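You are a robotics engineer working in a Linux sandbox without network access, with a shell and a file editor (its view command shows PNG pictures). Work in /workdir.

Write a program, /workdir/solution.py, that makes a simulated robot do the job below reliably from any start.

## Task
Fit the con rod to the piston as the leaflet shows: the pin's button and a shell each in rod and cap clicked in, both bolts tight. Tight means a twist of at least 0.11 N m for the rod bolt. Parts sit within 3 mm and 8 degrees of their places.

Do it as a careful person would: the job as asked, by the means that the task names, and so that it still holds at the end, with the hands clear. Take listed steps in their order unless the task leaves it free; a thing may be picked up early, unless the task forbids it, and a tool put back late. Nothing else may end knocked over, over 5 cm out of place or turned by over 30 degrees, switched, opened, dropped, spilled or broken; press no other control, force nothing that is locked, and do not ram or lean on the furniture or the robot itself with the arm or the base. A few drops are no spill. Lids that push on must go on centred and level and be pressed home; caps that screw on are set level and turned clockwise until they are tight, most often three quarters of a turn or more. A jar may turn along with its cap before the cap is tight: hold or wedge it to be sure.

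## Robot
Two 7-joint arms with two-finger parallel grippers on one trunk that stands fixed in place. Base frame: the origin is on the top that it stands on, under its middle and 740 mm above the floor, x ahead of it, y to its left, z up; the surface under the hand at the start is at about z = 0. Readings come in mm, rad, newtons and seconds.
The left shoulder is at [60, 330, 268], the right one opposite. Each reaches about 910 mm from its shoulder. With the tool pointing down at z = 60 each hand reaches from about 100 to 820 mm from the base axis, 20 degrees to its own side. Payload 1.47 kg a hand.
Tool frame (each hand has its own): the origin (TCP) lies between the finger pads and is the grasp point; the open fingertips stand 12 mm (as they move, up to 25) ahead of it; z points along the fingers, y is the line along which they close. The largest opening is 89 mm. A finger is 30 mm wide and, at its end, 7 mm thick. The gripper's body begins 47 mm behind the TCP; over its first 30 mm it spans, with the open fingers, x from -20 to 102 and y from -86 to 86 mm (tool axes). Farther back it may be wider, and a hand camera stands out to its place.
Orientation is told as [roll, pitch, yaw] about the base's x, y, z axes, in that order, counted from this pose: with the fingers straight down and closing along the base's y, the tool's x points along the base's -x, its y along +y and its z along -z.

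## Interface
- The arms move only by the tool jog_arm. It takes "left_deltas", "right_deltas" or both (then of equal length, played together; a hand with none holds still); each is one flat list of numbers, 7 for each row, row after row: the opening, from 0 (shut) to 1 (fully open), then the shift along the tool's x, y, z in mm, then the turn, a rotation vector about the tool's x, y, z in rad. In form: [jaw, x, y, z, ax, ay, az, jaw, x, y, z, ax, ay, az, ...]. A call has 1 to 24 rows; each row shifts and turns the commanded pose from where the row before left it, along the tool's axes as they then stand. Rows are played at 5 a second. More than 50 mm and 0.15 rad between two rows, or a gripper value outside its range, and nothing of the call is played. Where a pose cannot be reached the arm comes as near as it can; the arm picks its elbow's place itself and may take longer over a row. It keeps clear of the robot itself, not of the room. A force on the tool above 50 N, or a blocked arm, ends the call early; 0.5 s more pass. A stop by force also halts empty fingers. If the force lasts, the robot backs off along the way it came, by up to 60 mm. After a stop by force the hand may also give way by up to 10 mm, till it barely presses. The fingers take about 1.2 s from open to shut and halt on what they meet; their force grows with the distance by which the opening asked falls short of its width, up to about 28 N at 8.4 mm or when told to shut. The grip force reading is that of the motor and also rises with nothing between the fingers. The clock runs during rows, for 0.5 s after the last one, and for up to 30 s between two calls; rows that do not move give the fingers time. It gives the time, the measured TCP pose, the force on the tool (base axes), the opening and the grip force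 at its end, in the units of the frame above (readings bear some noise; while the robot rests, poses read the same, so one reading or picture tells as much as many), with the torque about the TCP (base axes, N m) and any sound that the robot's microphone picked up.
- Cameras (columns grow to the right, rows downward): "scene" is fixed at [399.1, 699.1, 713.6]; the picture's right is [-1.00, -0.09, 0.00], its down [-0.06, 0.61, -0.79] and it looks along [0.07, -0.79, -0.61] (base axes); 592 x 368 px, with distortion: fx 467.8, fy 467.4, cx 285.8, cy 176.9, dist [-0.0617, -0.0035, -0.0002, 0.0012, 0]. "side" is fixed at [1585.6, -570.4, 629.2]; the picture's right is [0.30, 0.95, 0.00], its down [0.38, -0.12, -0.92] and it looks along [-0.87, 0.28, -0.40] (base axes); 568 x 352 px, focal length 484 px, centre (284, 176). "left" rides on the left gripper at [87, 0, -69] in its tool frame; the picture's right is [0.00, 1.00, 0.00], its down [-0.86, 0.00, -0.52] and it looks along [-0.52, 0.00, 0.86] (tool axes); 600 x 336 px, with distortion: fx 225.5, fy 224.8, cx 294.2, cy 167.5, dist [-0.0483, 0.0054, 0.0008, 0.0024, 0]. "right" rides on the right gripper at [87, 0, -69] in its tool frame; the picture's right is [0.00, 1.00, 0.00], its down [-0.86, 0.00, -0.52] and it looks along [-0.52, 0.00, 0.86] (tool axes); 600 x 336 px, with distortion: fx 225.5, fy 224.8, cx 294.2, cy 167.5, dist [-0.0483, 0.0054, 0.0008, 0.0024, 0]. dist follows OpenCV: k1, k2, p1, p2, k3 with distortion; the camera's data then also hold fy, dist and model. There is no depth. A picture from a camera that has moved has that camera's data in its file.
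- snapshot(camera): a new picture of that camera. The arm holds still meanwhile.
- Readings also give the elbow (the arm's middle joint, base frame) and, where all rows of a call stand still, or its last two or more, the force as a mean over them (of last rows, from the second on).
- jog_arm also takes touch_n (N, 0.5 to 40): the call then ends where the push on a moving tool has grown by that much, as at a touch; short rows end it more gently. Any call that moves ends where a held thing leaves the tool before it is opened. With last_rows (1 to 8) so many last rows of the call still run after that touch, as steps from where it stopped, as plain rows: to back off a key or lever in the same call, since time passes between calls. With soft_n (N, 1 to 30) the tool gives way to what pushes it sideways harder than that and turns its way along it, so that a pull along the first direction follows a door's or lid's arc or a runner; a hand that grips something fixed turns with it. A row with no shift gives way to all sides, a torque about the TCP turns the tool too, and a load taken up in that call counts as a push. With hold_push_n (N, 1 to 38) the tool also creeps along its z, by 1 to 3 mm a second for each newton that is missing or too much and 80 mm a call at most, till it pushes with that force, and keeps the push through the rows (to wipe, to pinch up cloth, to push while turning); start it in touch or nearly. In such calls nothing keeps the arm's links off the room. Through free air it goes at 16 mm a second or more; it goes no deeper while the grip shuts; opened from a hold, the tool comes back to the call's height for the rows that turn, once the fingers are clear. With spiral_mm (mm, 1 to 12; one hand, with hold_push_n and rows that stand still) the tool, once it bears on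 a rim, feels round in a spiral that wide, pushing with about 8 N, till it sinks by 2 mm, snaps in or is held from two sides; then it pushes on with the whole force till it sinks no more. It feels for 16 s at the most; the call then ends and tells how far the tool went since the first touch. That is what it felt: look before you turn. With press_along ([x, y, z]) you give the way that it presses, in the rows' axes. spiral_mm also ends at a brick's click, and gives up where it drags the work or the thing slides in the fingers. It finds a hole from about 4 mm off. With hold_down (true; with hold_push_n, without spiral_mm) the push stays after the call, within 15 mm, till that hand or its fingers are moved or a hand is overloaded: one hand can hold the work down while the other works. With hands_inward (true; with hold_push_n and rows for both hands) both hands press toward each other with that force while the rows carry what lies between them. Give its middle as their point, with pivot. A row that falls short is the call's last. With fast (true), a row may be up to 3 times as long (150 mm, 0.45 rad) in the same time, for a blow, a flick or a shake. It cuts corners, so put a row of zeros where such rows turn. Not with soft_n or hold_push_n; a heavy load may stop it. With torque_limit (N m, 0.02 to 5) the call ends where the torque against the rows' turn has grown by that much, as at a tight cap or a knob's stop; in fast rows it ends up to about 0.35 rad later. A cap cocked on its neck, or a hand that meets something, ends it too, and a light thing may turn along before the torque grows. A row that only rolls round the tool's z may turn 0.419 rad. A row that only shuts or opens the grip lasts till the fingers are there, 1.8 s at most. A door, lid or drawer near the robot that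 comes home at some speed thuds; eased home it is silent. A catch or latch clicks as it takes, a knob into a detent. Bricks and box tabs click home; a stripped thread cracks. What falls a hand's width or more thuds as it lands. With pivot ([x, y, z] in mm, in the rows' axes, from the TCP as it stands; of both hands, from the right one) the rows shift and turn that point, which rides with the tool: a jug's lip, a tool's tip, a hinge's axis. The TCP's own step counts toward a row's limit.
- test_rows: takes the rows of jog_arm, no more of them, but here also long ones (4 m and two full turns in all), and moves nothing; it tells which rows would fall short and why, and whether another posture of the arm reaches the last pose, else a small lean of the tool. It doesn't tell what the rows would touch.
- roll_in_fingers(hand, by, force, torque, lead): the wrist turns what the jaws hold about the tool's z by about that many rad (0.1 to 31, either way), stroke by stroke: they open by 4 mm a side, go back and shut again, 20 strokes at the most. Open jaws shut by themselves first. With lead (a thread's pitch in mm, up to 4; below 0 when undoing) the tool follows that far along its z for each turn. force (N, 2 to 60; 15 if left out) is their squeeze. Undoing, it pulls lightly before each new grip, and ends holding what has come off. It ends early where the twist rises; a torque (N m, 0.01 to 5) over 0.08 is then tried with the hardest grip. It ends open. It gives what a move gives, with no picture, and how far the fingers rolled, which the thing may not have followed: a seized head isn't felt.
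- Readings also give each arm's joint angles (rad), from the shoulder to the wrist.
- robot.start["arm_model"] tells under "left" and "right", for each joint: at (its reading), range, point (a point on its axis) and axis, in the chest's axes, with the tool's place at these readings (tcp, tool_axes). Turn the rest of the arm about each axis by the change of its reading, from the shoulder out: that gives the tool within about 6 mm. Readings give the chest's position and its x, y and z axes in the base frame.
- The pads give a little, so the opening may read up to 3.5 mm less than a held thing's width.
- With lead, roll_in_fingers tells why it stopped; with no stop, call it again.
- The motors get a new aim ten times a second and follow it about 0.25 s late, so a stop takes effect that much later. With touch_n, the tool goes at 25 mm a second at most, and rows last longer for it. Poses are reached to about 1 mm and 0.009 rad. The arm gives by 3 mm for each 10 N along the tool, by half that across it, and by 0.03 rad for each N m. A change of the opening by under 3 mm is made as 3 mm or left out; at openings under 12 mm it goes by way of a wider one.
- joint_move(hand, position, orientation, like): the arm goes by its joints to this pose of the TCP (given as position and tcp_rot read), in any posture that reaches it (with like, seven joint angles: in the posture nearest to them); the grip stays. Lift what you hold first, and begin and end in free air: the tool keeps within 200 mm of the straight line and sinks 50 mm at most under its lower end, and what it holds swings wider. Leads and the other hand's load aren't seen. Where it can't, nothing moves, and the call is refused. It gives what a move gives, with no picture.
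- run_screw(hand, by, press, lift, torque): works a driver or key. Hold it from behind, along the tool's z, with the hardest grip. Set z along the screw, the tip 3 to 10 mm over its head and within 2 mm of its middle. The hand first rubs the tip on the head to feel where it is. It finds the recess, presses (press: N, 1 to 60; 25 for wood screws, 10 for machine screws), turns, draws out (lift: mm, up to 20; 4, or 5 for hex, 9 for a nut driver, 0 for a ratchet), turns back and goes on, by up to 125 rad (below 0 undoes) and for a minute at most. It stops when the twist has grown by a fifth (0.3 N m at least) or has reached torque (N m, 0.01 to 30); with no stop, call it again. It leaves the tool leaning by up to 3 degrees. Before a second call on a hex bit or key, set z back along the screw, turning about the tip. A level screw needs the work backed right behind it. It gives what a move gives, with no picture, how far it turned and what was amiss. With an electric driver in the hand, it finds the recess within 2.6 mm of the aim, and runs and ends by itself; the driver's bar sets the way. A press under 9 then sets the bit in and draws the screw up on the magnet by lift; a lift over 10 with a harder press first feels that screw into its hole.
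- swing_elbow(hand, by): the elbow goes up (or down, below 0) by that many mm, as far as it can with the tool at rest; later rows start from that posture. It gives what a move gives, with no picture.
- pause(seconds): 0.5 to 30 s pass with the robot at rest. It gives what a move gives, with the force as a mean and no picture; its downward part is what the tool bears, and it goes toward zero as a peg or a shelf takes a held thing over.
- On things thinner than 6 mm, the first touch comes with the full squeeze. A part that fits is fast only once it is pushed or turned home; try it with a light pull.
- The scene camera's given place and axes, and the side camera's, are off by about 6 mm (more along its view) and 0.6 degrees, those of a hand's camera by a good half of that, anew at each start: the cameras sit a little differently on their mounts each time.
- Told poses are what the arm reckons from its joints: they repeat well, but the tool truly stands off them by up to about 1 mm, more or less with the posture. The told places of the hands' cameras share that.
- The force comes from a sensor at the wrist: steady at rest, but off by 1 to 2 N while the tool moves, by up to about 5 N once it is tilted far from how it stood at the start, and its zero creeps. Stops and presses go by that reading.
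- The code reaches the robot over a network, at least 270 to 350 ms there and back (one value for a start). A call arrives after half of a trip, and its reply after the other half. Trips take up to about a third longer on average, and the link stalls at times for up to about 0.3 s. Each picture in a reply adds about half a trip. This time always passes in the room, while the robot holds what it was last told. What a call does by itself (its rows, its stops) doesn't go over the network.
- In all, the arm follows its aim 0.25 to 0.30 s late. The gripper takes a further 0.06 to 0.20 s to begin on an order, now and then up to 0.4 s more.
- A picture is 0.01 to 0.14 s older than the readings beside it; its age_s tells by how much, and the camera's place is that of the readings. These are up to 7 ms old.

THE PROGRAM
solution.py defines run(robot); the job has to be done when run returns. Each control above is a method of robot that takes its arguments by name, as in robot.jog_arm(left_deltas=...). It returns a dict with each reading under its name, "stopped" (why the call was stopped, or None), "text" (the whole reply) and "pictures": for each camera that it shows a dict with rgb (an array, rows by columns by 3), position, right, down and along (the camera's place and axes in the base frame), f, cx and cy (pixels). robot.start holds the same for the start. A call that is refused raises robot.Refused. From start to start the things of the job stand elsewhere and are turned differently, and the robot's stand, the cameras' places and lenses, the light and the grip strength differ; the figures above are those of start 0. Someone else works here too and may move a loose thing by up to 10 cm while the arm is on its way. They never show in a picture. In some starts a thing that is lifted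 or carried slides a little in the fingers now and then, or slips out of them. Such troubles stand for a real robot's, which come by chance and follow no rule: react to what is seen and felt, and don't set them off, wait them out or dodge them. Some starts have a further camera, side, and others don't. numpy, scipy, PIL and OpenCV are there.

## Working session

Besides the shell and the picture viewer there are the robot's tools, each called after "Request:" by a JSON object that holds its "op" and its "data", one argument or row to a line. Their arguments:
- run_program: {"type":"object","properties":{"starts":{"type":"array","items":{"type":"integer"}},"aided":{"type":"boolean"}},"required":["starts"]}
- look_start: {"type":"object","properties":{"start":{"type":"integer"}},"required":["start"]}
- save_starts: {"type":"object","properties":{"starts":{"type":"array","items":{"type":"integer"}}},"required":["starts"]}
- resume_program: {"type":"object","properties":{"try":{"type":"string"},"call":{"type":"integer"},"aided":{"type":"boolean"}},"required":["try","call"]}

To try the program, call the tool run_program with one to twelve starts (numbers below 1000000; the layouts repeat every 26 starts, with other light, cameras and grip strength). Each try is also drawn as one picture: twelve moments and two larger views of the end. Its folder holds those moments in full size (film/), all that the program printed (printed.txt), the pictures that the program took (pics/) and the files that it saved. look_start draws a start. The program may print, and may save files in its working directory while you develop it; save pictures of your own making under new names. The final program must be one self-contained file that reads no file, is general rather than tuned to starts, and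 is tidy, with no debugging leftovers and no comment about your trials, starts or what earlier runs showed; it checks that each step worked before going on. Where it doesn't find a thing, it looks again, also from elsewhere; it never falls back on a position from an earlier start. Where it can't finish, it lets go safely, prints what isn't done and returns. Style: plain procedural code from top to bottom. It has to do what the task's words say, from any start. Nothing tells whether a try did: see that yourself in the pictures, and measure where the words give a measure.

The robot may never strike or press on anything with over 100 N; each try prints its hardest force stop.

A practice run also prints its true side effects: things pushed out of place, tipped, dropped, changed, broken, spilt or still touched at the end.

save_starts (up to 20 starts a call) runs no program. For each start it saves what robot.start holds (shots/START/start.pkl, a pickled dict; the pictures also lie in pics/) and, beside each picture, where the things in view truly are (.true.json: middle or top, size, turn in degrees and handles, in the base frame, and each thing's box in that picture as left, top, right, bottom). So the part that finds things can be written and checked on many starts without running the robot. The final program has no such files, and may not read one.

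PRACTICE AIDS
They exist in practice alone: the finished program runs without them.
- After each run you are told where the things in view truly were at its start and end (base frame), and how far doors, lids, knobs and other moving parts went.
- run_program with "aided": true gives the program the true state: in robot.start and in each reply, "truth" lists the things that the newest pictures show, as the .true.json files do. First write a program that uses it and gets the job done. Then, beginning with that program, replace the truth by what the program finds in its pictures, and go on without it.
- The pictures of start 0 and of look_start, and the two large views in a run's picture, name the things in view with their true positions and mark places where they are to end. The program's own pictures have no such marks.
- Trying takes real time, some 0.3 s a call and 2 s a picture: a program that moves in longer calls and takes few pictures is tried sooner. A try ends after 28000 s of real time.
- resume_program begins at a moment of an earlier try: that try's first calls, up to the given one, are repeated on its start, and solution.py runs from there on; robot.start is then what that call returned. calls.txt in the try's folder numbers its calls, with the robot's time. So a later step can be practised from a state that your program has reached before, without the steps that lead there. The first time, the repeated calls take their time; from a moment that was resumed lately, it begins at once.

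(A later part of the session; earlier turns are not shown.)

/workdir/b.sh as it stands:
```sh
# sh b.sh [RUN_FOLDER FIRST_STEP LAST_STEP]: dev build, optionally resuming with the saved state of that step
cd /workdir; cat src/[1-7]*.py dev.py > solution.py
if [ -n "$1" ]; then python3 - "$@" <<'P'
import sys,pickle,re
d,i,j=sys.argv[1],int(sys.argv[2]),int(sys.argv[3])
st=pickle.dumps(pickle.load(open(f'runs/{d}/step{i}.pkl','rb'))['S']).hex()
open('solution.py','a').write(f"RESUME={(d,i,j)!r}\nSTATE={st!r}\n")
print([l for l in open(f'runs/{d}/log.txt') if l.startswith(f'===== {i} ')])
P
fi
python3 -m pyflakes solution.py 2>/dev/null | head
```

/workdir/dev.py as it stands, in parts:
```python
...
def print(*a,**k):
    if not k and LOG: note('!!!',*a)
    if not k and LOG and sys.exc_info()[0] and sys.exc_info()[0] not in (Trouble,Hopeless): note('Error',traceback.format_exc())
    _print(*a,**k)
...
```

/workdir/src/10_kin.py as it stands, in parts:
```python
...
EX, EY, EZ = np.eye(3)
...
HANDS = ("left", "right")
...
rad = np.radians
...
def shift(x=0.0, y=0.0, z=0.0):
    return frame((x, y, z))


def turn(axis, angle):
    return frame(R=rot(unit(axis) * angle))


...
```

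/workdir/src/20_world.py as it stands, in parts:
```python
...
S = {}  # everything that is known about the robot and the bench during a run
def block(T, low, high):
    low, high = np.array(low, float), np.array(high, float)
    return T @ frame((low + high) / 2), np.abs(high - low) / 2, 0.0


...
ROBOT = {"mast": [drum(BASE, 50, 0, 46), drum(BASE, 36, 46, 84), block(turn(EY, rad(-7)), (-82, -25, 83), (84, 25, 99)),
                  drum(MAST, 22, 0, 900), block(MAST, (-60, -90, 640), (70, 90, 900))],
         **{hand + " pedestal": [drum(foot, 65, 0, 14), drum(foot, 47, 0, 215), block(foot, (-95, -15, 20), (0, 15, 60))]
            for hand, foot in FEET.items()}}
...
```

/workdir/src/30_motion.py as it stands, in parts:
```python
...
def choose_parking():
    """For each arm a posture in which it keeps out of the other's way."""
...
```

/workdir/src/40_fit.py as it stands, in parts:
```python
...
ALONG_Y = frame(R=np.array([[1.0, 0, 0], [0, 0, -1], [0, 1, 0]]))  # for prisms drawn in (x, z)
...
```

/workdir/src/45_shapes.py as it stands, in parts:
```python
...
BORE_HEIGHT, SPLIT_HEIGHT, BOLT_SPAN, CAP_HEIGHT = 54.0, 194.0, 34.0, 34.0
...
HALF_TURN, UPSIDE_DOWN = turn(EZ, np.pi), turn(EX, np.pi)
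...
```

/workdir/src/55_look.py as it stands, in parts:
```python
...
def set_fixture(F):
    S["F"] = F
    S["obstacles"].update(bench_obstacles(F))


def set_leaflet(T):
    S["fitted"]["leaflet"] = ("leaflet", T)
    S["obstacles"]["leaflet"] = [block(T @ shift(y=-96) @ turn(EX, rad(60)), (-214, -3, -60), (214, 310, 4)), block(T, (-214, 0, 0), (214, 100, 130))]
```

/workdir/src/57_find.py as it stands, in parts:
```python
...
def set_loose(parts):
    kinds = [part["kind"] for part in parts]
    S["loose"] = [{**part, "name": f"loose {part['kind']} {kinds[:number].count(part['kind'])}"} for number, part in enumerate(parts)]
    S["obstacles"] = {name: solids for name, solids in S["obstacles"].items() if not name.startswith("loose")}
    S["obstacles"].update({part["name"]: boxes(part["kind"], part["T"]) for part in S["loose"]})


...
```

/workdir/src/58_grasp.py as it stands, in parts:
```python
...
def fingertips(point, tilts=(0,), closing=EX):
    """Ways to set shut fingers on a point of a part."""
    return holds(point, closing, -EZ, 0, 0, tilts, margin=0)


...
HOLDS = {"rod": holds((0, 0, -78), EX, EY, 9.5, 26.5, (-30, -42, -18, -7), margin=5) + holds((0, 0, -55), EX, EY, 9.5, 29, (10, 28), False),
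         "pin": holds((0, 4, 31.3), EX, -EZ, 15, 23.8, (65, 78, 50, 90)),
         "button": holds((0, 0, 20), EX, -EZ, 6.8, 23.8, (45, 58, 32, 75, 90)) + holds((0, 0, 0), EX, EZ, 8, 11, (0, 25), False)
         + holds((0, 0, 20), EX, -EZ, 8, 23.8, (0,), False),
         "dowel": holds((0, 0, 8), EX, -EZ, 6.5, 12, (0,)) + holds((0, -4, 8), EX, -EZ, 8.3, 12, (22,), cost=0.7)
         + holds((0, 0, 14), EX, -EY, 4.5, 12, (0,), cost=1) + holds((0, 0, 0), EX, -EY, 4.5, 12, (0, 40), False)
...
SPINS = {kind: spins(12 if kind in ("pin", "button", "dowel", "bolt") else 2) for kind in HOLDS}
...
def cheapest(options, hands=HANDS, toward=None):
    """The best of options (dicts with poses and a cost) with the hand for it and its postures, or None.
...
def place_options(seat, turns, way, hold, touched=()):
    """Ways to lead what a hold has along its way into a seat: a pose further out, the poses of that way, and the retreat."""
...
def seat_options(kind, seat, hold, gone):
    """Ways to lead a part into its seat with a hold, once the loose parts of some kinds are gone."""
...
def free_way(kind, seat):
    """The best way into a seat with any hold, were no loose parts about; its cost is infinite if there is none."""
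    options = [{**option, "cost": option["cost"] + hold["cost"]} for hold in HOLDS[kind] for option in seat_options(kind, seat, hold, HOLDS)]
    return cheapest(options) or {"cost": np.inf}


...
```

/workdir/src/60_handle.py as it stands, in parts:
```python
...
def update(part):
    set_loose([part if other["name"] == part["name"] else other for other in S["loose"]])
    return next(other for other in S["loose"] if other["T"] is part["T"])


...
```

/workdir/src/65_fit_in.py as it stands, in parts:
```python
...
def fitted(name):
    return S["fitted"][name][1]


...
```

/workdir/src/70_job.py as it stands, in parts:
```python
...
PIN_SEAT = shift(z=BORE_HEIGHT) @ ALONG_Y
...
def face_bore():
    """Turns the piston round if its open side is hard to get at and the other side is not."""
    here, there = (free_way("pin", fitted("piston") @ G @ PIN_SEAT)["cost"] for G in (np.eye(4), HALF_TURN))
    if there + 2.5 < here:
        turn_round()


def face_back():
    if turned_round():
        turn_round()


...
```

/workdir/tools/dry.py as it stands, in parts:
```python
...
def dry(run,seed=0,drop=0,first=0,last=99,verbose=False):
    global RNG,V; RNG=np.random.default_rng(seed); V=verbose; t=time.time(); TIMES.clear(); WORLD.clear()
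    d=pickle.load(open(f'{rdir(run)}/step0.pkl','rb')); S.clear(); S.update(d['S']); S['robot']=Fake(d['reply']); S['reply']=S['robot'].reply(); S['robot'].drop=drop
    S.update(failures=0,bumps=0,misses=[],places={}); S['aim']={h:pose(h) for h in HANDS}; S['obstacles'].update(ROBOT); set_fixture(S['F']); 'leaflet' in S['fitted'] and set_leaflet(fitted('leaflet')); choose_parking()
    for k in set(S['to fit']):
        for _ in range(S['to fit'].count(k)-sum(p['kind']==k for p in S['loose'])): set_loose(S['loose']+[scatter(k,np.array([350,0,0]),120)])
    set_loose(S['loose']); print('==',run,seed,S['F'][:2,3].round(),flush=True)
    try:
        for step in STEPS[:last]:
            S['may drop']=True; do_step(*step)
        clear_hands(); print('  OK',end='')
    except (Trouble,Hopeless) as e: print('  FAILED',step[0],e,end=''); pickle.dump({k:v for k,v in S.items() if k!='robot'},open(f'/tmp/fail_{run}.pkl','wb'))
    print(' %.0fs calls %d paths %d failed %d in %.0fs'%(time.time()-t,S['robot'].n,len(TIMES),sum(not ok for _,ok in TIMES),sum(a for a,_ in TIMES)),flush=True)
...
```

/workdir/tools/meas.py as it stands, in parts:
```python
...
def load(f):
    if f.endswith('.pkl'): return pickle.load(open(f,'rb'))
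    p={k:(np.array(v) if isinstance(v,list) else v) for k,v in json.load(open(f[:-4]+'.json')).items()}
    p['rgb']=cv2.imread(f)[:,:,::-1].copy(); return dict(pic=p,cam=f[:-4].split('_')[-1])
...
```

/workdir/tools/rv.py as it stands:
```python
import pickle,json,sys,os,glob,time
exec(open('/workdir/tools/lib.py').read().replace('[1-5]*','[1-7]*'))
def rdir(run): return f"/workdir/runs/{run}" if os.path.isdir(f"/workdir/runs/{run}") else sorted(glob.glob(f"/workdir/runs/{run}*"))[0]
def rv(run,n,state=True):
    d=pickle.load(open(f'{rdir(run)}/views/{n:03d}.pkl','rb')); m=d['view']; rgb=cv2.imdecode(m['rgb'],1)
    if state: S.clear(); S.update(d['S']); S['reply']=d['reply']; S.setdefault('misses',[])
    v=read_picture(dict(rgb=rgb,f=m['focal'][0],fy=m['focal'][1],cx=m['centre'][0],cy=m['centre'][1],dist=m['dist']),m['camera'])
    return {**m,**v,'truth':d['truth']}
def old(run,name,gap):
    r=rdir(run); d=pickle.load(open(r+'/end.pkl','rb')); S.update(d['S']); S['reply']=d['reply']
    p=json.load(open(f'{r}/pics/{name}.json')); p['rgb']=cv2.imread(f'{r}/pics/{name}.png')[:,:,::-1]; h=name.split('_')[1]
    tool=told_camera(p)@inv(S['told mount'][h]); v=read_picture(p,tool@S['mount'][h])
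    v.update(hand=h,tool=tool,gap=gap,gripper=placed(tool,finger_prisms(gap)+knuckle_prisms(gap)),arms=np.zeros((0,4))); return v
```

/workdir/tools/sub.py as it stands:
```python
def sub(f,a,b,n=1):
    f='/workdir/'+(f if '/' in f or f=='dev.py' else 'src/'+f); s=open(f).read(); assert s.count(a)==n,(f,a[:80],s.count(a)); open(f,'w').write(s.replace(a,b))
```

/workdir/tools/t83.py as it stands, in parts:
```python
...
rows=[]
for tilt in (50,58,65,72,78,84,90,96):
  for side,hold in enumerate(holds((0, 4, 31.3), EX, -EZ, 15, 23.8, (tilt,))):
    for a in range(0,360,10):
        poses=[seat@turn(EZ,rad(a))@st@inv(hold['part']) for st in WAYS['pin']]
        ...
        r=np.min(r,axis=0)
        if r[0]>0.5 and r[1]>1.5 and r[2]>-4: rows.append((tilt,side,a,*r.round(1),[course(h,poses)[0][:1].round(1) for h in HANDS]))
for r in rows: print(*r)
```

```bash
cd /workdir && sed -i 's/for a in range(0,360,10):/for a in (170,180,190):/; s/if r\[0\]>0.5 and r\[1\]>1.5 and r\[2\]>-4:/if side==1:/; s/(50,58,65,72,78,84,90,96)/(50,65,72,78,81,84,90)/' tools/t83.py && python3 tools/t83.py 037_start11; grep -n "set_leaflet\|\"leaflet\"" src/*.py dev.py; cat src/60_handle.py
```

```text
50 1 170 6.5 30.9 -44.1 [array([], dtype=float64), array([], dtype=float64)]
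50 1 180 6.5 31.5 -44.2 [array([], dtype=float64), array([], dtype=float64)]
50 1 190 6.6 30.8 -44.5 [array([], dtype=float64), array([], dtype=float64)]
65 1 170 6.2 23.2 -27.1 [array([1.4]), array([0.2])]
65 1 180 6.2 24.2 -29.6 [array([1.8]), array([0.2])]
65 1 190 6.3 23.0 -27.4 [array([], dtype=float64), array([0.2])]
72 1 170 6.0 13.7 -12.5 [array([1.3]), array([0.2])]
72 1 180 6.0 17.2 -15.7 [array([1.6]), array([0.2])]
72 1 190 6.2 13.5 -19.8 [array([2.8]), array([0.3])]
78 1 170 5.8 1.2 1.0 [array([1.2]), array([0.2])]
78 1 180 5.8 4.7 -2.8 [array([1.4]), array([0.4])]
78 1 190 6.0 1.0 -7.7 [array([2.1]), array([0.4])]
81 1 170 5.7 -5.0 8.0 [array([1.1]), array([0.3])]
81 1 180 5.7 -1.5 3.9 [array([1.4]), array([0.3])]
81 1 190 5.9 -5.2 -1.3 [array([1.8]), array([0.4])]
84 1 170 5.6 -11.1 15.2 [array([1.1]), array([0.4])]
84 1 180 5.6 -7.6 10.8 [array([1.3]), array([0.4])]
84 1 190 5.8 -11.3 5.5 [array([1.7]), array([0.3])]
90 1 170 5.4 -19.7 29.9 [array([1.]), array([0.4])]
90 1 180 5.4 -19.8 24.9 [array([1.2]), array([0.5])]
90 1 190 5.2 -19.8 19.9 [array([1.6]), array([0.6])]
src/45_shapes.py:70:          "bolt": [tube(-47.7, 0, 3.8), tube(0, 2, 8.2), tube(2, 13.8, 7.6)], "leaflet": leaflet_prisms()}
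src/45_shapes.py:71:SHAPES = {kind: shape(prisms, {"fixture": 2.0, "leaflet": 6.0}.get(kind, 0.8)) for kind, prisms in PRISMS.items()}
src/55_look.py:146:def set_leaflet(T):
src/55_look.py:147:    S["fitted"]["leaflet"] = ("leaflet", T)
src/55_look.py:148:    S["obstacles"]["leaflet"] = [block(T @ shift(y=-96) @ turn(EX, rad(60)), (-214, -3, -60), (214, 310, 4)), block(T, (-214, 0, 0), (214, 100, 130))]
src/57_find.py:60:    return fit(views, SHAPES["leaflet"], T, freedoms(T[:3, 3], np.eye(3), (5, 5, 0), (0, 0, 1.2)))[0], score
src/65_fit_in.py:27:    return [p for name, (kind, T) in S["fitted"].items() if name not in ("leaflet", but) for p in placed(T, PRISMS[kind])]
src/70_job.py:51:        set_leaflet(leaflet)


# ----------------------------------------------------------------------------------------------
# Taking, passing on and putting down
# ----------------------------------------------------------------------------------------------
CRADLE, FAR_OFF = (180, -80, 0), (0, -3000, 0)  # in the fixture's frame: the pin's cradle, and a spot with nothing round it
ROLLING = ("pin", "button")  # these are carried low, since they would roll off the bench after a fall


def known(kind):
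    """The loose part of this kind that was seen best, or None."""
    return max((part for part in S["loose"] if part["kind"] == kind), key=trust, default=None)


def find(kind):
    """A loose part of this kind; if none is known for sure, it is looked for where such parts were last, and then all over the bench."""
    grid = [apply(S["F"], (u, v, 0)) for v in (-130, 40, 210) for u in (-110, 110, -330, 330, -520, 500)]
    places = S["places"].get(kind, [])[:3]
    spots = [place * [1, 1, 0] + side * 70 * EX for place in places for side in SIDES]
    for height in (300, 240):
        for spot in spots + sorted(grid, key=lambda spot: norm(spot - places[0]) if places else 0):
            if known(kind) and trust(known(kind)) > 0.135:
                break
            review(tour([spot], height), spot, 260)
        else:
            S["misses"] = []
        if known(kind):
            note_place(kind, centre(known(kind)))
            return known(kind)
        S["dropped"].add(kind)
    raise Hopeless(f"the {kind} is nowhere to be seen")


def miss(part):
    """Notes that a part was not to be had where it had been seen."""
    S["misses"].append((part["kind"], centre(part)))


def set_held(hand, kind, hold, X):
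    S["held"][hand] = {**hold, "kind": kind, "meant": hold.get("meant", hold["part"]), "part": X, "balls": cover_balls(kind, X)}


def let_go(hand, opening):
    set_gap(hand, opening)
    S["held"].pop(hand, None)


def lie_in_fingers(views, held):
    """The pose of a held part in these views, which have the same tool pose, and whether it has slid."""
    tool, model = views[0]["tool"], SHAPES[held["kind"]]
    T, pad = tool @ held["part"], apply(tool, held["pad"])
    R = axes(pad - views[0]["camera"][:3, 3], tool[:3, 1])
    same, quality = fit(views, model, T, freedoms(pad, R, (0.4, 0.3, 0.15), (0.5, 0.8, 0.5)), search=False)
    if held["kind"] == "pin":
        swung = (frame(pad) @ turn(tool[:3, 1], angle) @ frame(-pad) @ T for angle in rad([-12, -9, -6, -3, 3, 6, 9, 12]))
        other, better = max((fit(views, model, X, freedoms(pad, R, (0.6, 0.3, 0.2), (0.5, 1, 0.5)), search=False) for X in swung), key=lambda found: found[1])
        if better > max(quality + 0.02, 0.35) and gap_between(same, other)[1] > 0.04:
            return other, True
    if quality > 0.55:
        return same, False
    depth = 1.0 if held["kind"] in ("rod", "cap", "lined cap", "copper shell", "bright shell") else 0.25
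    other, better = max((fit(views, model, T, freedoms(pad, R, (slide, 0.3, slide * depth), (0.7, 2, 0.7))) for slide in (1.5, 4, 4)), key=lambda found: found[1])
    return (other, True) if better > max(quality + 0.08, 0.25) else (same, False)


def examine(hand):
    """Takes a picture and finds in it how the part lies in the fingers; gives the view, with the part as part of the gripper.

    A slide is believed only if it still shows together with a second picture, which has another background."""
    view, held, here = look(hand), S["held"][hand], commanded(hand)
    T, slid = lie_in_fingers([view], held)
    if slid:
        glide(hand, here @ shift(z=-25))
        T, slid = lie_in_fingers([view, {**look(hand), "camera": view["camera"], "gripper": view["gripper"]}], held)
        glide(hand, here)
    set_held(hand, held["kind"], held, inv(view["tool"]) @ T)
    view["gripper"] = view["gripper"] + placed(T, PRISMS[held["kind"]])
    return view


def nearest_pick(hand, part, option, stage):
    """The same pick for a part that was seen anew, from the pose at which the hand stands."""
    options = sorted(pick_options(part, option["hold"]), key=lambda o: norm(o["poses"][stage] - option["poses"][stage]) + 10 * o["cost"]
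                     + 200 * gap_between(o["poses"][2], option["poses"][2])[1])
    if not options or np.any(np.greater(gap_between(options[0]["poses"][stage], pose(hand)), (25, 0.35))):
        raise Trouble(f"the {part['kind']} lies otherwise than it seemed")
    if not len(course(hand, [pose(hand)] + options[0]["poses"][1:], joints(hand))[0]):
        raise Trouble(f"the {part['kind']} is out of this posture's reach")
    return options[0]


def update(part):
    set_loose([part if other["name"] == part["name"] else other for other in S["loose"]])
    return next(other for other in S["loose"] if other["T"] is part["T"])


def take(part, option):
    """Looks at a part twice on the way down, grips it and lifts it."""
    kind, hand, hold = part["kind"], take_up(option), option["hold"]
    set_gap(hand, option["open"])
    views = [look(hand)]
    review(views, centre(part), 130)
    seen = min((p for p in S["loose"] if p["kind"] == kind), key=lambda p: norm(centre(p) - centre(part)), default=None)
    if not seen or norm(centre(seen) - centre(part)) > 30:
        miss(part)
        raise Trouble(f"the {kind} is not where it was")
    part = update(identify(views, seen) or seen)
    option = nearest_pick(hand, part, option, 0)
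    glide(hand, option["poses"][1])
    views.append(read_bench(look(hand)))
    still = judge(views[1:], part)
    if still and (still["score"] < 0.12 or norm(centre(still) - centre(part)) > 5):
        miss(part)
        review(views[1:], centre(part), 130)
        glide(hand, option["poses"][0])
        raise Trouble(f"the {kind} is not where it was")
    part = update(identify(views, part) or part)
    option = nearest_pick(hand, part, option, 1)
    above, near, grasp = option["poses"]
    if abs(reading(hand, "finger_gap") - option["open"]) > 3:
        set_gap(hand, option["open"])
    glide(hand, near)
    line(hand, blend(near, grasp, 0.7), grasp, step=4, touch_n=5)
    if gap_between(pose(hand), grasp)[0] > 3 or abs(set_gap(hand, 0) - hold["width"] + 1) > 5:
        set_gap(hand, option["open"])
        line(hand, near, above)
        set_loose([p for p in S["loose"] if p["name"] != part["name"]])
        miss(part)
        lose(kind, centre(part))
        raise Trouble(f"the fingers did not get hold of the {kind}")
    X = inv(pose(hand)) @ option["T"]
    set_held(hand, kind, hold, moved(X, (hold["part"][1, 3] - X[1, 3]) * EY))
    set_loose([p for p in S["loose"] if p["name"] != part["name"]])
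    S["misses"] = []
    glide(hand, moved(grasp, 12 * EZ), *([moved(grasp, 28 * EZ)] if kind in ROLLING else [near, blend(near, above, 0.3)]), step=12)
    examine(hand)


def near_edge(spot):
    """How far a spot lies within the strip along the bench's front edge, from which a part may roll off."""
    return max(BENCH_LOW[1] + 170 - apply(inv(S["F"]), spot)[1], 0)


def lying(kind, rest, spot, angle=0.0):
    T = turn(EZ, angle) @ RESTS[kind][rest][0]
    return {"kind": kind, "rest": rest, "name": "", "score": 0.3, "T": moved(T, (spot - apply(T, MIDDLE[kind])) * [1, 1, 0])}


def detours(kind, onward):
    """For each way to lay a part on the bench, how often it must then be turned over until a hold leads on to its seat,
    and the prospects of each hand and hold by way of the bench."""
    takes = {rest: {number for number, hold in enumerate(HOLDS[kind]) if pick_options(lying(kind, rest, apply(S["F"], FAR_OFF)), hold)}
             for rest, (_, _, rarity) in enumerate(RESTS[kind]) if rarity <= 1}
    leading, turns = {number for (_, number), (cost, _) in onward.items() if cost < np.inf}, {}
    for count in range(3):
        turns = {**{rest: count for rest in takes if takes[rest] & leading}, **turns}
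        leading = leading.union(*[takes[rest] for rest in turns])
    return turns, {(hand, number): (HOLDS[kind][number]["cost"] + 5 * min((turns[rest] for rest in turns if number in takes[rest]), default=np.inf), None)
                   for hand, number in onward}


def free_places(kind, rest):
    """Ways for a part to lie in one of its rests, for each of the handiest free spots. The pin's first rest is its cradle."""
    if (kind, rest) == ("pin", 0):
        return [[lying(kind, rest, apply(S["F"], CRADLE), rotvec(S["F"][:3, :3])[2])]]
    spots = [apply(S["F"], (u, v, 0)) for u in np.arange(-420, 421, 35) for v in np.arange(-170, 250, 35) if abs(u) > 100 or "button" not in S["to fit"]]
    room = distances(np.array([[spot + 10 * EZ, spot + 90 * EZ] for spot in spots]), obstacles()).min(axis=1) - SIZE[kind]
    costs = [norm(spot - (360, 0, 0)) + 0.5 * norm(spot - S["F"][:3, 3]) + 2 * near_edge(spot) + 8 * max(60 - r, 0) for spot, r in zip(spots, room)]
    chosen = []
    for number in np.argsort(costs):
        if room[number] > 30 and len(chosen) < 10 and all(norm(spots[number] - spot) > 65 for spot in chosen):
            chosen.append(spots[number])
    return [[lying(kind, rest, spot, angle) for angle in rad(np.arange(0, 360, 60))] for spot in chosen]


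def put_down(hand, onward=None):
    """Lays what a hand holds on a free spot of the bench, from which it can be taken toward its seat if that is asked."""
    held, kind = S["held"][hand], S["held"][hand]["kind"]
    turns, by_bench = detours(kind, onward or {(hand, number): (0, None) for number in range(len(HOLDS[kind]))})
    best = None
    for rest in sorted(turns, key=lambda rest: (turns[rest], RESTS[kind][rest][2])):
        for count, parts in enumerate(free_places(kind, rest)):
            for part in parts:
                option = cheapest(pick_options(part, held), [hand])
                again = option and (plan_pick(part, by_bench if turns[rest] else onward) if onward else {"cost": 0.0})
                if again and (not best or option["cost"] + again["cost"] < best[0]):
                    best = option["cost"] + again["cost"], option, part
            if best and best[0] < 2 + 1.5 * count + 5 * turns[rest]:
                break
        if best:
            break
    else:
        raise Hopeless(f"there is no way to put the {kind} down")
    _, option, part = best
    go(hand, option["postures"]) if OTHER[hand] in S["held"] else take_up(option)
    examine(hand)
    above, near, grasp = (T @ held["part"] @ inv(S["held"][hand]["part"]) for T in option["poses"])
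    line(hand, near, moved(grasp, -4 * EZ), step=4, touch_n=4)
    let_go(hand, option["open"])
    glide(hand, moved(pose(hand), near[:3, 3] - grasp[:3, 3]), above)
    set_loose(S["loose"] + [part])


def drag_clear(part):
    """Draws a part that no hand can take toward free bench, with shut fingertips set on top of it."""
    kind, others = part["kind"], obstacles([part["name"]])
    points = apply(part["T"], POINTS[kind][:300])
    top = min(points[points[:, 2] > points[:, 2].max() - 2], key=lambda point: norm(point - centre(part)))
    options = []
    for way in (70 * heading(angle) for angle in rad(np.arange(0, 360, 30))):
        room = distances(points + np.linspace(0, 1, 8)[:, None, None] * way, others).min(axis=1)
        cost = max(4 - room[-1] / 25, 0) + norm(top + way - (380, 0, 0)) / 100 + near_edge(top + way) / 30
        for tips in fingertips((0, 0, 0), (0, 25, 45)) if room.min() > min(room[0], 0) - 1 else ():
            for on in (frame(top) @ G @ inv(tips["part"]) for G in spins(8)):
                poses = [moved(on, 100 * EZ), moved(on, 12 * EZ), on, moved(on, way), moved(on, way + 80 * EZ)]
                options.append({"poses": poses, "cost": cost + tips["cost"]})
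    options = [{**o, "cost": o["cost"] + passage(o["poses"], [0], [part["name"]])} for o in sorted(options, key=lambda o: o["cost"])[:200]]
    option = cheapest(options)
    set_loose([p for p in S["loose"] if option or p["name"] != part["name"]])
    if option:
        set_gap(option["hand"], 0)
        hand, (_, near, on, there, away) = take_up(option), option["poses"]
        overlap, shown, _, _ = looks([read_bench(look(hand))], part)
        if overlap > 0.25 or shown < 25:
            glide(hand, near)
            line(hand, moved(on, -8 * EZ), step=2, touch_n=3)
            play(hand, rows_between(hand, on, there, 3), hold_push_n=9 if kind == "rod" else 4, press_along=(-EZ @ on[:3, :3]).tolist())
            S["aim"][hand] = pose(hand)
            glide(hand, moved(pose(hand), away[:3, 3] - there[:3, 3]))
        set_loose([p for p in S["loose"] if p["name"] != part["name"]])
    miss(part)
    lose(kind, centre(part))


def hand_over(giver, hold, relative):
    """Passes a part in mid-air to the other hand, which takes it at this pose in the giver's tool frame."""
    taker, held = OTHER[giver], S["held"][giver]
    inward = {hand: unit((0.25, -np.sign(SHOULDER[hand][1]), -0.5)) for hand in HANDS}
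    attitudes = Rotation.random(1500, RANDOM).as_matrix()
    attitudes = attitudes[np.argsort(-attitudes[:, :, 2] @ inward[giver] - attitudes @ relative[:3, 2] @ inward[taker])[:40]]
    spots = sorted(((x, y, z) for x in (270, 360, 480) for y in (-130, 0, 130) for z in (170, 260, 380)),
                   key=lambda spot: spot[2] + abs(spot[1]) + 3 * max(200 - norm(spot[:2] - S["F"][:2, 3]), 0) + 3 * near_edge(spot))
    best = None
    for count, (R, spot) in enumerate((R, spot) for spot in spots for R in attitudes):
        if best and best[0] < 1 + count / 40:
            break
        giving, taking = [frame(spot, R), frame(spot, R) @ shift(z=-70)], [frame(spot, R) @ relative @ shift(z=z) for z in (-75, 0)]
        cost = passage(giving, [held["open"]], ()) + passage(taking, [hold["open"]], ())
        first, mine = course(giver, giving) if cost < np.inf else ([], [])
        second, theirs = course(taker, taking, other=arm_cover(giver, mine[0])[:len(ARM_BALLS)]) if len(mine) else ([], [])
        if len(theirs) and (not best or cost + first[0] + second[0] < best[0]):
            best = cost + first[0] + second[0], mine, theirs
    if not best:
        raise Trouble("the hands found no place to meet")
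    take_up({"hand": giver, "postures": best[1]})
    examine(giver)
    set_gap(taker, hold["open"])
    go(taker, best[2])
    kind, G = held["kind"], inv(held["part"]) @ relative @ hold["part"]
    T = pose(giver) @ S["held"][giver]["part"]
    for back in (75, 35):
        glide(taker, T @ G @ inv(hold["part"]) @ shift(z=-back))
        seen, quality = fit([look(taker)], SHAPES[kind], T, freedoms(apply(T, MIDDLE[kind]), np.eye(3), (1.2, 1.2, 1.2), (1, 1, 1)))
        T = seen if quality > 0.25 else T
    grasp = T @ G @ inv(hold["part"])
    glide(taker, grasp @ shift(z=-25))
    line(taker, grasp, step=4, touch_n=5)
    if gap_between(pose(taker), grasp)[0] > 3 or abs(set_gap(taker, 0) - hold["width"] + 1) > 5:
        set_gap(taker, hold["open"])
        line(taker, grasp @ shift(z=-90))
        raise Trouble(f"the {taker} hand did not get hold of the {kind}")
    set_held(taker, kind, hold, inv(pose(taker)) @ T @ G)
    let_go(giver, held["width"] + 8)
    glide(giver, commanded(giver) @ shift(z=-70), step=12)
    park(giver)
    examine(taker)


def lay_aside(part):
    """Moves a loose part to a free spot, where it is to lie the way it is laid out if a hold allows that."""
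    for hand in list(S["held"]):
        put_down(hand)
    kind = part["kind"]
    option = plan_pick(part, {(hand, number): (hold["cost"] + 6 * (not pick_options(lying(kind, 0, apply(S["F"], FAR_OFF)), hold)), None)
                              for hand in HANDS for number, hold in enumerate(HOLDS[kind])})
    if option:
        take(part, option)
        put_down(option["hand"])
    else:
        drag_clear(part)
        find(kind)


def make_room(kind, seat):
    """Lays aside the loose parts that bar the way into a seat, and gives the prospects for that seat."""
    for hand in [hand for hand, held in S["held"].items() if held["kind"] != kind]:
        put_down(hand)
    for lost in S["dropped"] & set(S["to fit"]) - {kind}:
        find(lost)
    for _ in range(3):
        onward = prospects(kind, seat)
        least = min(cost for cost, _ in onward.values())
        way = free_way(kind, seat) if least > 3 else None
        if not way or way["cost"] + 2.5 >= least:
            break
        balls = gripper_balls(way["hold"]["open"])
        centres = np.array([apply(T, balls[:, :3]) for T in dense(way["poses"], 12, 0.1)])
        others = [part for part in S["loose"] if part["kind"] != kind and (kind, part["kind"]) != ("bright shell", "cap")]
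        if others:
            lay_aside(min(others, key=lambda part: (distances(centres, S["obstacles"][part["name"]]) - balls[:, 3]).min()))
    if least == np.inf:
        raise Trouble(f"no hand gets to the seat of the {kind}")
    return onward


def low_way(hand, options, axis):
    """Of ways into a level seat with this axis, the best when begun level with it; a straight move there is preferred."""
    held, here, straight, swung = S["held"][hand], commanded(hand), [], []
    points = np.c_[apply(held["part"], POINTS[held["kind"]][:200]), np.zeros(200)]
    for option in options:
        inward = [moved(option["poses"][1], 30 * axis + 6 * EZ), *option["poses"][1:]]
        swung.append({**option, "poses": inward, "cost": max(option["cost"], passage(inward[:2], [held["width"]], ASSEMBLY)) + 1})
        poses = [here, moved(inward[0], (here @ held["part"] - inward[0] @ held["part"])[:3, 3]), *inward[:2]]
        strain = course(hand, poses + inward[2:], joints(hand))[0]
        if len(strain) and np.min(tool_room(dense(poses, 12, 0.1), points)) > 5:
            cost = strain[0] + max(option["cost"], passage(poses, [held["width"]], ASSEMBLY))
            straight.append({**option, "hand": hand, "straight": poses[1:], "cost": cost})
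    return min(filter(None, straight + [cheapest(swung, [hand])]), key=lambda option: option["cost"], default=None)


def fetch(kind, seat):
    """Gets a part into a hand that can lead it into its seat, and gives the way to do that."""
    onward = make_room(kind, seat)
    for _ in range(6):
        hand = next(iter(S["held"]), None)
        if not hand:
            part = find(kind)
            option = plan_pick(part, onward)
            if not option or option["cost"] - option["later"] > 4.5:
                aside = plan_pick(part, detours(kind, onward)[1])
                option = aside if aside and (not option or aside["cost"] + 4.5 < option["cost"] - option["later"]) else option
            if not option:
                drag_clear(part)
                raise Trouble(f"the {kind} lay where no hand could take it")
            take(part, option)
            continue
        held = S["held"][hand]
        slide = held["part"] @ inv(held["meant"])
        good = held["fits"] and norm(apply(slide, held["pad"]) - held["pad"]) < 6 and norm(rotvec(slide[:3, :3])) < 0.35
        options = place_options(seat, SPINS[kind], WAYS[kind], held) if good else []
        direct, low = cheapest(options, [hand]), low_way(hand, options, seat[:3, 2]) if kind in ROLLING else None
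        direct = low if direct and low and low["cost"] < direct["cost"] + 2 else direct
        cost, number, relative = min(((c + onward[OTHER[hand], n][0], n, T) for c, n, T in swaps(kind, held)), key=lambda o: o[0], default=(np.inf,) * 3)
        if direct and direct["cost"] < cost + 1:
            return direct
        if cost < np.inf:
            hand_over(hand, HOLDS[kind][number], relative)
        else:
            put_down(hand, onward)
    raise Trouble(f"the {kind} did not come into a good hold")
```

```bash
cd /workdir && cat > tools/t84.py <<'E'
exec(open('/workdir/tools/rv.py').read())
for run in sys.argv[1].split(','):
  d=pickle.load(open(f'{rdir(run)}/step1.pkl','rb')); S.clear(); S.update(d['S']); S['reply']=d['reply']; S.update(failures=0,misses=[])
  S['obstacles'].update(ROBOT); set_fixture(S['F']); set_leaflet(fitted('leaflet')); choose_parking(); set_loose([])
  T=fitted('leaflet')
  for m in (4,0,-4,-8):
    S["obstacles"]["leaflet"] = [block(T @ shift(y=-96) @ turn(EX, rad(60)), (-210-m, -m, -60), (210+m, 306+m, m)), block(T, (-210-m, 0, 0), (210+m, 100, 130))]
    row=[]
    for G in (np.eye(4),HALF_TURN):
        ps=fitted('piston')@G@PIN_SEAT; bs=fitted('piston')@G@shift(0, -21.3, BORE_HEIGHT) @ ALONG_Y
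        def pr(kind,seat,tips,z):
            o=cheapest([{**o, "cost": o["cost"] + hold["cost"]} for hold in tips for o in place_options(seat, SPINS[kind], [shift(z=z+9),shift()], hold, S["fitted"])]); return o['cost'] if o else np.inf
        row.append(np.round([free_way('pin',ps)['cost'],pr('pin',ps,fingertips((0, 7.5, 31.3), (45, 60, 32, 75, 88)),21),free_way('button',bs)['cost'],pr('button',bs,fingertips((0, 0, 20), (45, 60, 32, 75, 88)),4)],1))
    print(run,m,*row,flush=True)
    if m==4 and min(r.max() for r in row)<2.5: break
E
export OMP_NUM_THREADS=1; python3 tools/t84.py 037_start11,037_start15,037_start19 > /tmp/a.txt & python3 tools/t84.py 037_start21,037_start23,032_start22,032_start24,033_start18; wait; cat /tmp/a.txt
```

```text
037_start21 4 [inf 3.1 3.9 1.8] [0.1 0.2 0.3 0.2]
037_start23 4 [inf inf inf inf] [0.1 0.3 0.3 0.1]
032_start22 4 [0.1 0.4 0.3 0.2] [2.2 1.6 2.  1. ]
032_start24 4 [0.1 0.4 0.5 0.3] [0.5 0.6 0.6 0.4]
033_start18 4 [0.1 0.4 0.4 0.5] [0.2 0.4 0.4 0.4]
037_start11 4 [inf 3.1 3.9 1.8] [inf 0.4 2.  0.4]
037_start11 0 [inf 3.1 3.9 1.8] [2.7 0.4 1.3 0.2]
037_start11 -4 [inf 3.1 3.9 1.8] [2.1 0.4 1.  0.2]
037_start11 -8 [inf 3.1 3.9 1.8] [2.1 0.2 0.8 0.2]
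037_start15 4 [inf inf inf inf] [0.1 0.2 0.3 0.1]
037_start19 4 [4.  4.  4.3 3.5] [0.1 0.1 0.2 0.3]
```

```bash
cd /workdir && python3 - <<'E'
exec(open('tools/sub.py').read())
sub('55_look.py','''def set_leaflet(T):
    S["fitted"]["leaflet"] = ("leaflet", T)
    S["obstacles"]["leaflet"] = [block(T @ shift(y=-96) @ turn(EX, rad(60)), (-214, -3, -60), (214, 310, 4)), block(T, (-214, 0, 0), (214, 100, 130))]''',
'''def avoid_leaflet(margin=4):
    """Makes an obstacle of the leaflet on its stand, with a margin round it."""
    if "leaflet" in S["fitted"]:
        T, half = S["fitted"]["leaflet"][1], 210 + margin
        S["obstacles"]["leaflet"] = [block(T @ shift(y=-96) @ turn(EX, rad(60)), (-half, -3, -60), (half, 310, margin)),
                                     block(T, (-half, 0, 0), (half, 100, 130))]''')
sub('70_job.py','''        set_leaflet(leaflet)
''','''        S["fitted"]["leaflet"] = "leaflet", leaflet
    avoid_leaflet()
''')
sub('70_job.py','''    """Turns the piston round if its open side is hard to get at and the other side is not."""
    here, there = (free_way("pin", fitted("piston") @ G @ PIN_SEAT)["cost"] for G in (np.eye(4), HALF_TURN))
''','''    """Turns the piston round if its open side is hard to get at and the other side is not.

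    If neither is free, the hands may come closer to the leaflet while they work at the bore."""
    for margin in (4, -4, -10):
        avoid_leaflet(margin)
        here, there = (free_way("pin", fitted("piston") @ G @ PIN_SEAT)["cost"] for G in (np.eye(4), HALF_TURN))
        if min(here, there) < np.inf:
            break
''')
sub('70_job.py','''def face_back():
''','''def face_back():
    avoid_leaflet()
''')
E
sed -i "s/'leaflet' in S\['fitted'\] and set_leaflet(fitted('leaflet'))/avoid_leaflet()/" tools/dry.py; grep -n "set_leaflet" -r tools/dry.py dev.py src
cat > tools/t85.py <<'E'
exec(open('/workdir/tools/rv.py').read())
run='037_start11'
d=pickle.load(open(f'{rdir(run)}/step0.pkl','rb')); S.clear(); S.update(d['S']); S['reply']=d['reply']; S.update(failures=0,misses=[])
S['obstacles'].update(ROBOT); set_fixture(S['F']); avoid_leaflet(); choose_parking(); set_loose([])
for m in (12,8,4,0):
    avoid_leaflet(m); seat=S['F']@shift(z=SPLIT_HEIGHT)
    print(m,[[round((cheapest(seat_options('rod',seat,h,HOLDS),[hand]) or {'cost':np.inf})['cost'],1) for hand in HANDS] for h in HOLDS['rod'][:8]])
E
export OMP_NUM_THREADS=1; python3 tools/t85.py > /tmp/a.txt & V=1 python3 tools/dry.py 037_start11; wait; cat /tmp/a.txt
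```

```text
== 037_start11 0 [ 210. -250.]
  take rod right [3] 3.4
  place rod right [-0.7 -0.  -0.7]
  press rod right 1.1 [ 0.  0. -1.]
  turn
  take pin right [3] 4.5
  low None 2.4
  place pin right [-0.2  0.  -1. ]
  press pin right 0.4 [-0.5  0.8 -0.4]
  take button right [0] 1.6
  low Sinf 1.3
  place button right [-0.7  0.4 -0.6]
  press button right 0.1 [-0.7  0.6 -0.4]
  turn
  take dowel right [1] 1.1
  place dowel right [ 0. -0. -1.]
  press dowel right 0.4 [ 0.  0. -1.]
  take dowel right [3] 1.4
  place dowel right [-0.3  0.2 -0.9]
  press dowel right 0.9 [ 0.  0. -1.]
  take copper shell right [0] 1.7
  place copper shell right [ 0. -0. -1.]
  press copper shell right 0.9 [ 0.  0. -1.]
  take bright shell left [8] 0.8
  put down bright shell
  take bright shell right [0] 1.2
  place bright shell right [-0. -0. -1.]
  press bright shell right 0.1 [ 0.  0. -1.]
  take lined cap left [6] 6.1
  handover lined cap [0]
  place lined cap right [ 0. -0. -1.]
  press lined cap right 0.5 [ 0.  0. -1.]
  take bolt right [3] 1.7
  place bolt right [-0.8  0.5 -0.4]
  press bolt right 0.4 [ 0.  0. -1.]
  take bolt right [0] 0.9
  place bolt right [-0.4  0.7 -0.6]
  press bolt right 0.6 [ 0.  0. -1.]
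  press bolt right 0.2 [ 0.  0. -1.]
  press bolt right 0.5 [ 0.  0. -1.]
  OK 41s calls 448 paths 45 failed 0 in 8s
12 [[inf, inf], [inf, inf], [inf, inf], [inf, np.float64(2.2)], [inf, inf], [inf, inf], [inf, inf], [inf, inf]]
8 [[inf, inf], [inf, inf], [inf, inf], [inf, np.float64(2.0)], [inf, inf], [inf, inf], [inf, inf], [inf, inf]]
4 [[inf, inf], [inf, inf], [inf, inf], [inf, np.float64(1.9)], [inf, inf], [inf, inf], [inf, inf], [inf, inf]]
0 [[inf, inf], [inf, inf], [inf, inf], [inf, np.float64(1.8)], [inf, inf], [inf, inf], [inf, inf], [inf, inf]]
```

```bash
cd /workdir && sh b.sh && cat dev.py
```

```text
# ---------------- development helpers (not part of the final program)
import time,pickle,os,traceback,sys
np.set_printoptions(precision=2,suppress=True,linewidth=170)
def slim(v): return {**{k:x for k,x in v.items() if k not in ('light','slants','rgb','free','green','shade','foreign')},'rgb':v['rgb'].astype(np.uint8)}
def dump(tag,views=()):
    pickle.dump(dict(views=[slim(v) for v in views],S={k:x for k,x in S.items() if k not in ('robot','reply')},reply={k:x for k,x in S['reply'].items() if k!='pictures'}),open(tag+'.pkl','wb'))
def T2vec(T): return np.r_[T[:3,3],np.degrees(rotvec(T[:3,:3]))]
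class Logged:
    def __init__(s,robot): s.r=robot; s.start=robot.start; s.Refused=robot.Refused; s.f=open('log.txt','w'); s.n=0; s.t=time.time()
    def __getattr__(s,name):
        def f(**k):
            short={a[:(1 if 'deltas' in a else 4)]:(len(b)//7 if 'deltas' in a else np.round(b,2).tolist() if isinstance(b,list) else b) for a,b in k.items() if a not in('position','orientation','like','hand')}
            h=k.get('hand') or k.get('camera') or ('left' if 'left_deltas' in k else 'right'); s.n+=1
            due=LAST.get('left')==1 and LAST.get('drop') and h in S.get('held',{}) and len(S['held'])==1 and S['held'][h]['kind'] in KINDS and S['jaw'][h]==0
            if due and name=='jog_arm' and k.get('touch_n',8)==8 and len(k[h+'_deltas'])>28: k[h+'_deltas']=k[h+'_deltas'][:7*np.random.randint(2,len(k[h+'_deltas'])//7+1)]
            try: r=getattr(s.r,name)(**k)
            except s.Refused as e: s.n-=1; note('  ',name,short,'REFUSED',str(e)[:40],joints(h),np.array(k.get('like',0))*MIRROR[h],np.array(k.get('position',0)).round()); raise
            if not S.get('held'): LAST['left']=np.random.randint(1,SPAN) if np.random.uniform()<STRESS else 999
            elif name in('joint_move','jog_arm') and h in S['held']: LAST['left']=LAST.get('left',999)-1
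            if LAST.get('left')==0 and name in('joint_move','jog_arm') and h in S.get('held',{}) and len(S['held'])==1 and LAST.get('drop') and not r['stopped'] and due and (name=='joint_move' or k.get('touch_n',8)==8):
                LAST['drop']-=1; s.r.jog_arm(**{h+'_deltas':[min(1,(S['held'][h]['width']+25)/89),0,0,0,0,0,0]*2}); r=s.r.jog_arm(**{h+'_deltas':[0.]*14}); s.n+=2; r['stopped']='TEST DROP'
            if name=='snapshot': note(s.n,name,h); LAST['truth']=r.get('truth'); return r
            if 'like' in k: open('jm.txt','a').write(' '.join(map(str,[s.n,h,*np.round(k['like'],3),*r[h+'_joint angles'],*(arm_room(h,np.array([k['like'],r[h+'_joint angles']])*MIRROR[h]).round() if 'F' in S else (0,0))]))+'\n')
            extra=[l for l in r['text'].split('\n') if not l.startswith(('clock','left_','right_','chest','left joints','right joints','stopped','hardest press','stops so far'))]
            note(s.n,name[:5],h[0],short or '',r[h+'_position'],'f',r[h+'_contact_force'],'g',r[h+'_finger_gap'],(r['stopped'] or '').replace('the force on the tool changed by as much as was asked; the commanded pose now lies on the row','touch|').split('|')[0][:150],extra or '',('dq %.2f'%np.abs(np.array(r[h+'_joint angles'])-k['like']).max() if 'like' in k else ''))
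            return r
        return f
import re
def note(*a): print(re.sub(r'np.float64|array|[\'(){},]','',' '.join(map(str,a))).replace('  ',' '),file=LOG[0].f,flush=True)
LOG=[]; LAST={}
def logged(robot): LOG.append(Logged(robot)); return LOG[0]
_align=align
def align(sights,search):
    amount,q=_align(sights,search); LAST['all']=LAST.get('all',[])+[([(v,m,displaced(T,amount@w),c) for v,m,T,w,c in sights],q)]; return amount,q
def overlay(tag,sights):
    v=sights[-1][0]; px=[seen_edges(v,m,T,c)[1] for w,m,T,c in sights if w is v]
    a=np.concatenate(px) if len(sights)==1 or tag!='refresh' else px[-1]
    if not len(a): a=np.array([[200,100],[400,300]])
    lo,hi=np.maximum(a.min(0)-25,0).astype(int),(a.max(0)+25).astype(int); k=min(4,420/(hi-lo).max())
    im=cv2.resize((255*(v['rgb'][lo[1]:hi[1],lo[0]:hi[0],::-1]/255.)**.65).astype(np.uint8),None,fx=k,fy=k,interpolation=cv2.INTER_CUBIC)
    for i,p in enumerate(px):
        for x,y in (p-lo+.5)*k: cv2.circle(im,(int(x),int(y)),0,[(0,0,255),(0,255,255),(255,0,255),(255,255,0)][i%4],-1)
    os.makedirs('dbg',exist_ok=True); cv2.imwrite('dbg/%03d_%s.png'%(LOG[0].n,tag),im)
def watch(name,show):
    f=globals()[name]
    def g(*a,**k):
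        LAST['all']=[]; t=time.time(); before=dict(S.get('held',{})); r=f(*a,**k); qs=LAST['all']
        txt=show(r,before,*a)
        if txt is not None:
            note('   #',name,txt,np.array([q for _,q in qs[-4:]]) if name in DRAW else '','%.0fs'%(time.time()-t) if time.time()-t>3 else '')
            if name in DRAW and qs: overlay(name,max(qs[-4:] if name=='refresh' else qs[-1:],key=lambda e:e[1])[0] if name not in('examine','identify') else [(a[0][-1],SHAPES[r['kind']],r['T'],a[0][-1]['gripper'])] if name=='identify' else [(r,SHAPES[S['held'][a[0]]['kind']],r['tool']@S['held'][a[0]]['part'],gripper_prisms(a[0]))])
        return r
    globals()[name]=g
DRAW=('examine','refresh','insert_and_look','identify')
def _n(o): return o and (o['hand'],[i for k in HOLDS for i,h in enumerate(HOLDS[k]) if h is o['hold']][:1],round(o['cost'],1))
NAMES={'rod':'con rod','pin':'gudgeon pin','button':'pin button','dowel':'ring dowel','copper shell':'copper bearing shell','bright shell':'bright bearing shell','cap':'rod cap','lined cap':'rod cap','bolt':'rod bolt'}
def versus(kind,T,R):
    ts=[t for t in (LAST.get('truth') or []) if t['name']==NAMES[kind]]
    if not ts: return 'TRUE?'
    c=apply(T,MIDDLE[kind]); t=min(ts,key=lambda t:norm(t['centre']-c)); tilt=np.degrees(np.arccos(min(abs(T[2,2]),1)))
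    return 'TRUE',((t['centre']-c)@R).round(1),'tilt %d/%.0f'%(t['tilt'],tilt)
watch('examine',lambda r,b,h:(S['held'][h]['kind'],(T2vec(S['held'][h]['part']@inv(b[h]['part'])@frame(b[h]['pad']))-np.r_[b[h]['pad'],0,0,0]).round(1),versus(S['held'][h]['kind'],LAST['tool']@S['held'][h]['part'],pose(h)[:3,:3])))
watch('refresh',lambda r,b,v:(apply(r,v['tool'][:3,3])-v['tool'][:3,3],{n[:3]:T2vec(inv(S['F'])@fitted(n)).round(1).tolist() for n in ('piston','rod','lined cap') if n in S['fitted']},[(t['yaw'],t['centre'][2]) for t in LAST.get('truth') or [] if t['name']=='slipper piston']))
watch('identify',lambda r,b,vs,p:r and (r['kind'],r['rest'],round(r['score'],2),centre(r).round(),(centre(r)-centre(p)).round(1),versus(r['kind'],r['T'],np.eye(3))))
watch('review',lambda r,b,*a:[(p['kind'][:3]+str(p['rest']),int(100*p['score'])) for p in S['loose']])
watch('fetch',lambda r,b,*a:(r['hand'],round(r['cost'],1),r['poses'][1][:3,2]))
watch('take',lambda r,b,p,o:(p['kind'],_n(o)))
watch('press',lambda r,b,k,*a:(k,round(r,1)))
watch('insert',lambda r,b,n,k,s:(k,(inv(s())@fitted(n))[:3,3].round(1)))
watch('drag_clear',lambda r,b,p:(p['kind'],centre(p).round()));watch('turn_round',lambda r,b:'');watch('lay_aside',lambda r,b,p:p['kind']);watch('put_down',lambda r,b,*a:'');watch('hand_over',lambda r,b,*a:'')
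VIEWS=[]
_look=look
def look(hand):
    v=_look(hand); LAST['tool']=v['tool']; LAST['tools']=LAST.get('tools',[])[-3:]+[v['tool']]; m=slim(v); m['rgb']=cv2.imencode('.png',m['rgb'])[1]
    os.makedirs('views',exist_ok=True); pickle.dump(dict(view=m,truth=LAST.get('truth'),S={k:x for k,x in S.items() if k not in ('robot','reply')},reply={k:x for k,x in S['reply'].items() if k!='pictures'}),open('views/%03d.pkl'%LOG[0].n,'wb')); return v
_do_step=do_step
def do_step(name,*a):
    i=[s[0] for s in STEPS].index(name); LAST['drop']=DROPS; dump('step%d'%i)
    if i>=STOP: raise Hopeless('test ends')
    note('=====',i,name,'call',LOG[0].n,'%.0fs'%(time.time()-LOG[0].t)); _do_step(name,*a)
_print=print
def print(*a,**k):
    if not k and LOG: note('!!!',*a)
    if not k and LOG and sys.exc_info()[0] and sys.exc_info()[0] not in (Trouble,Hopeless): note('Error',traceback.format_exc())
    _print(*a,**k)
_run=run
def run(robot):
    robot=logged(robot)
    try: (resume(robot) if RESUME else _run(robot))
    except Exception: note(traceback.format_exc()); raise
    finally: note('===== end %.0fs'%(time.time()-LOG[0].t)); dump('end')
RESUME=None; STRESS=0; DROPS=1; STOP=99; SPAN=6; KINDS=list(HOLDS)
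def resume(robot):
    d,i,j=RESUME; S.update(pickle.loads(bytes.fromhex(STATE))); S.update(robot=robot,reply=robot.start)
    for step in STEPS[i:j]: do_step(*step)
```

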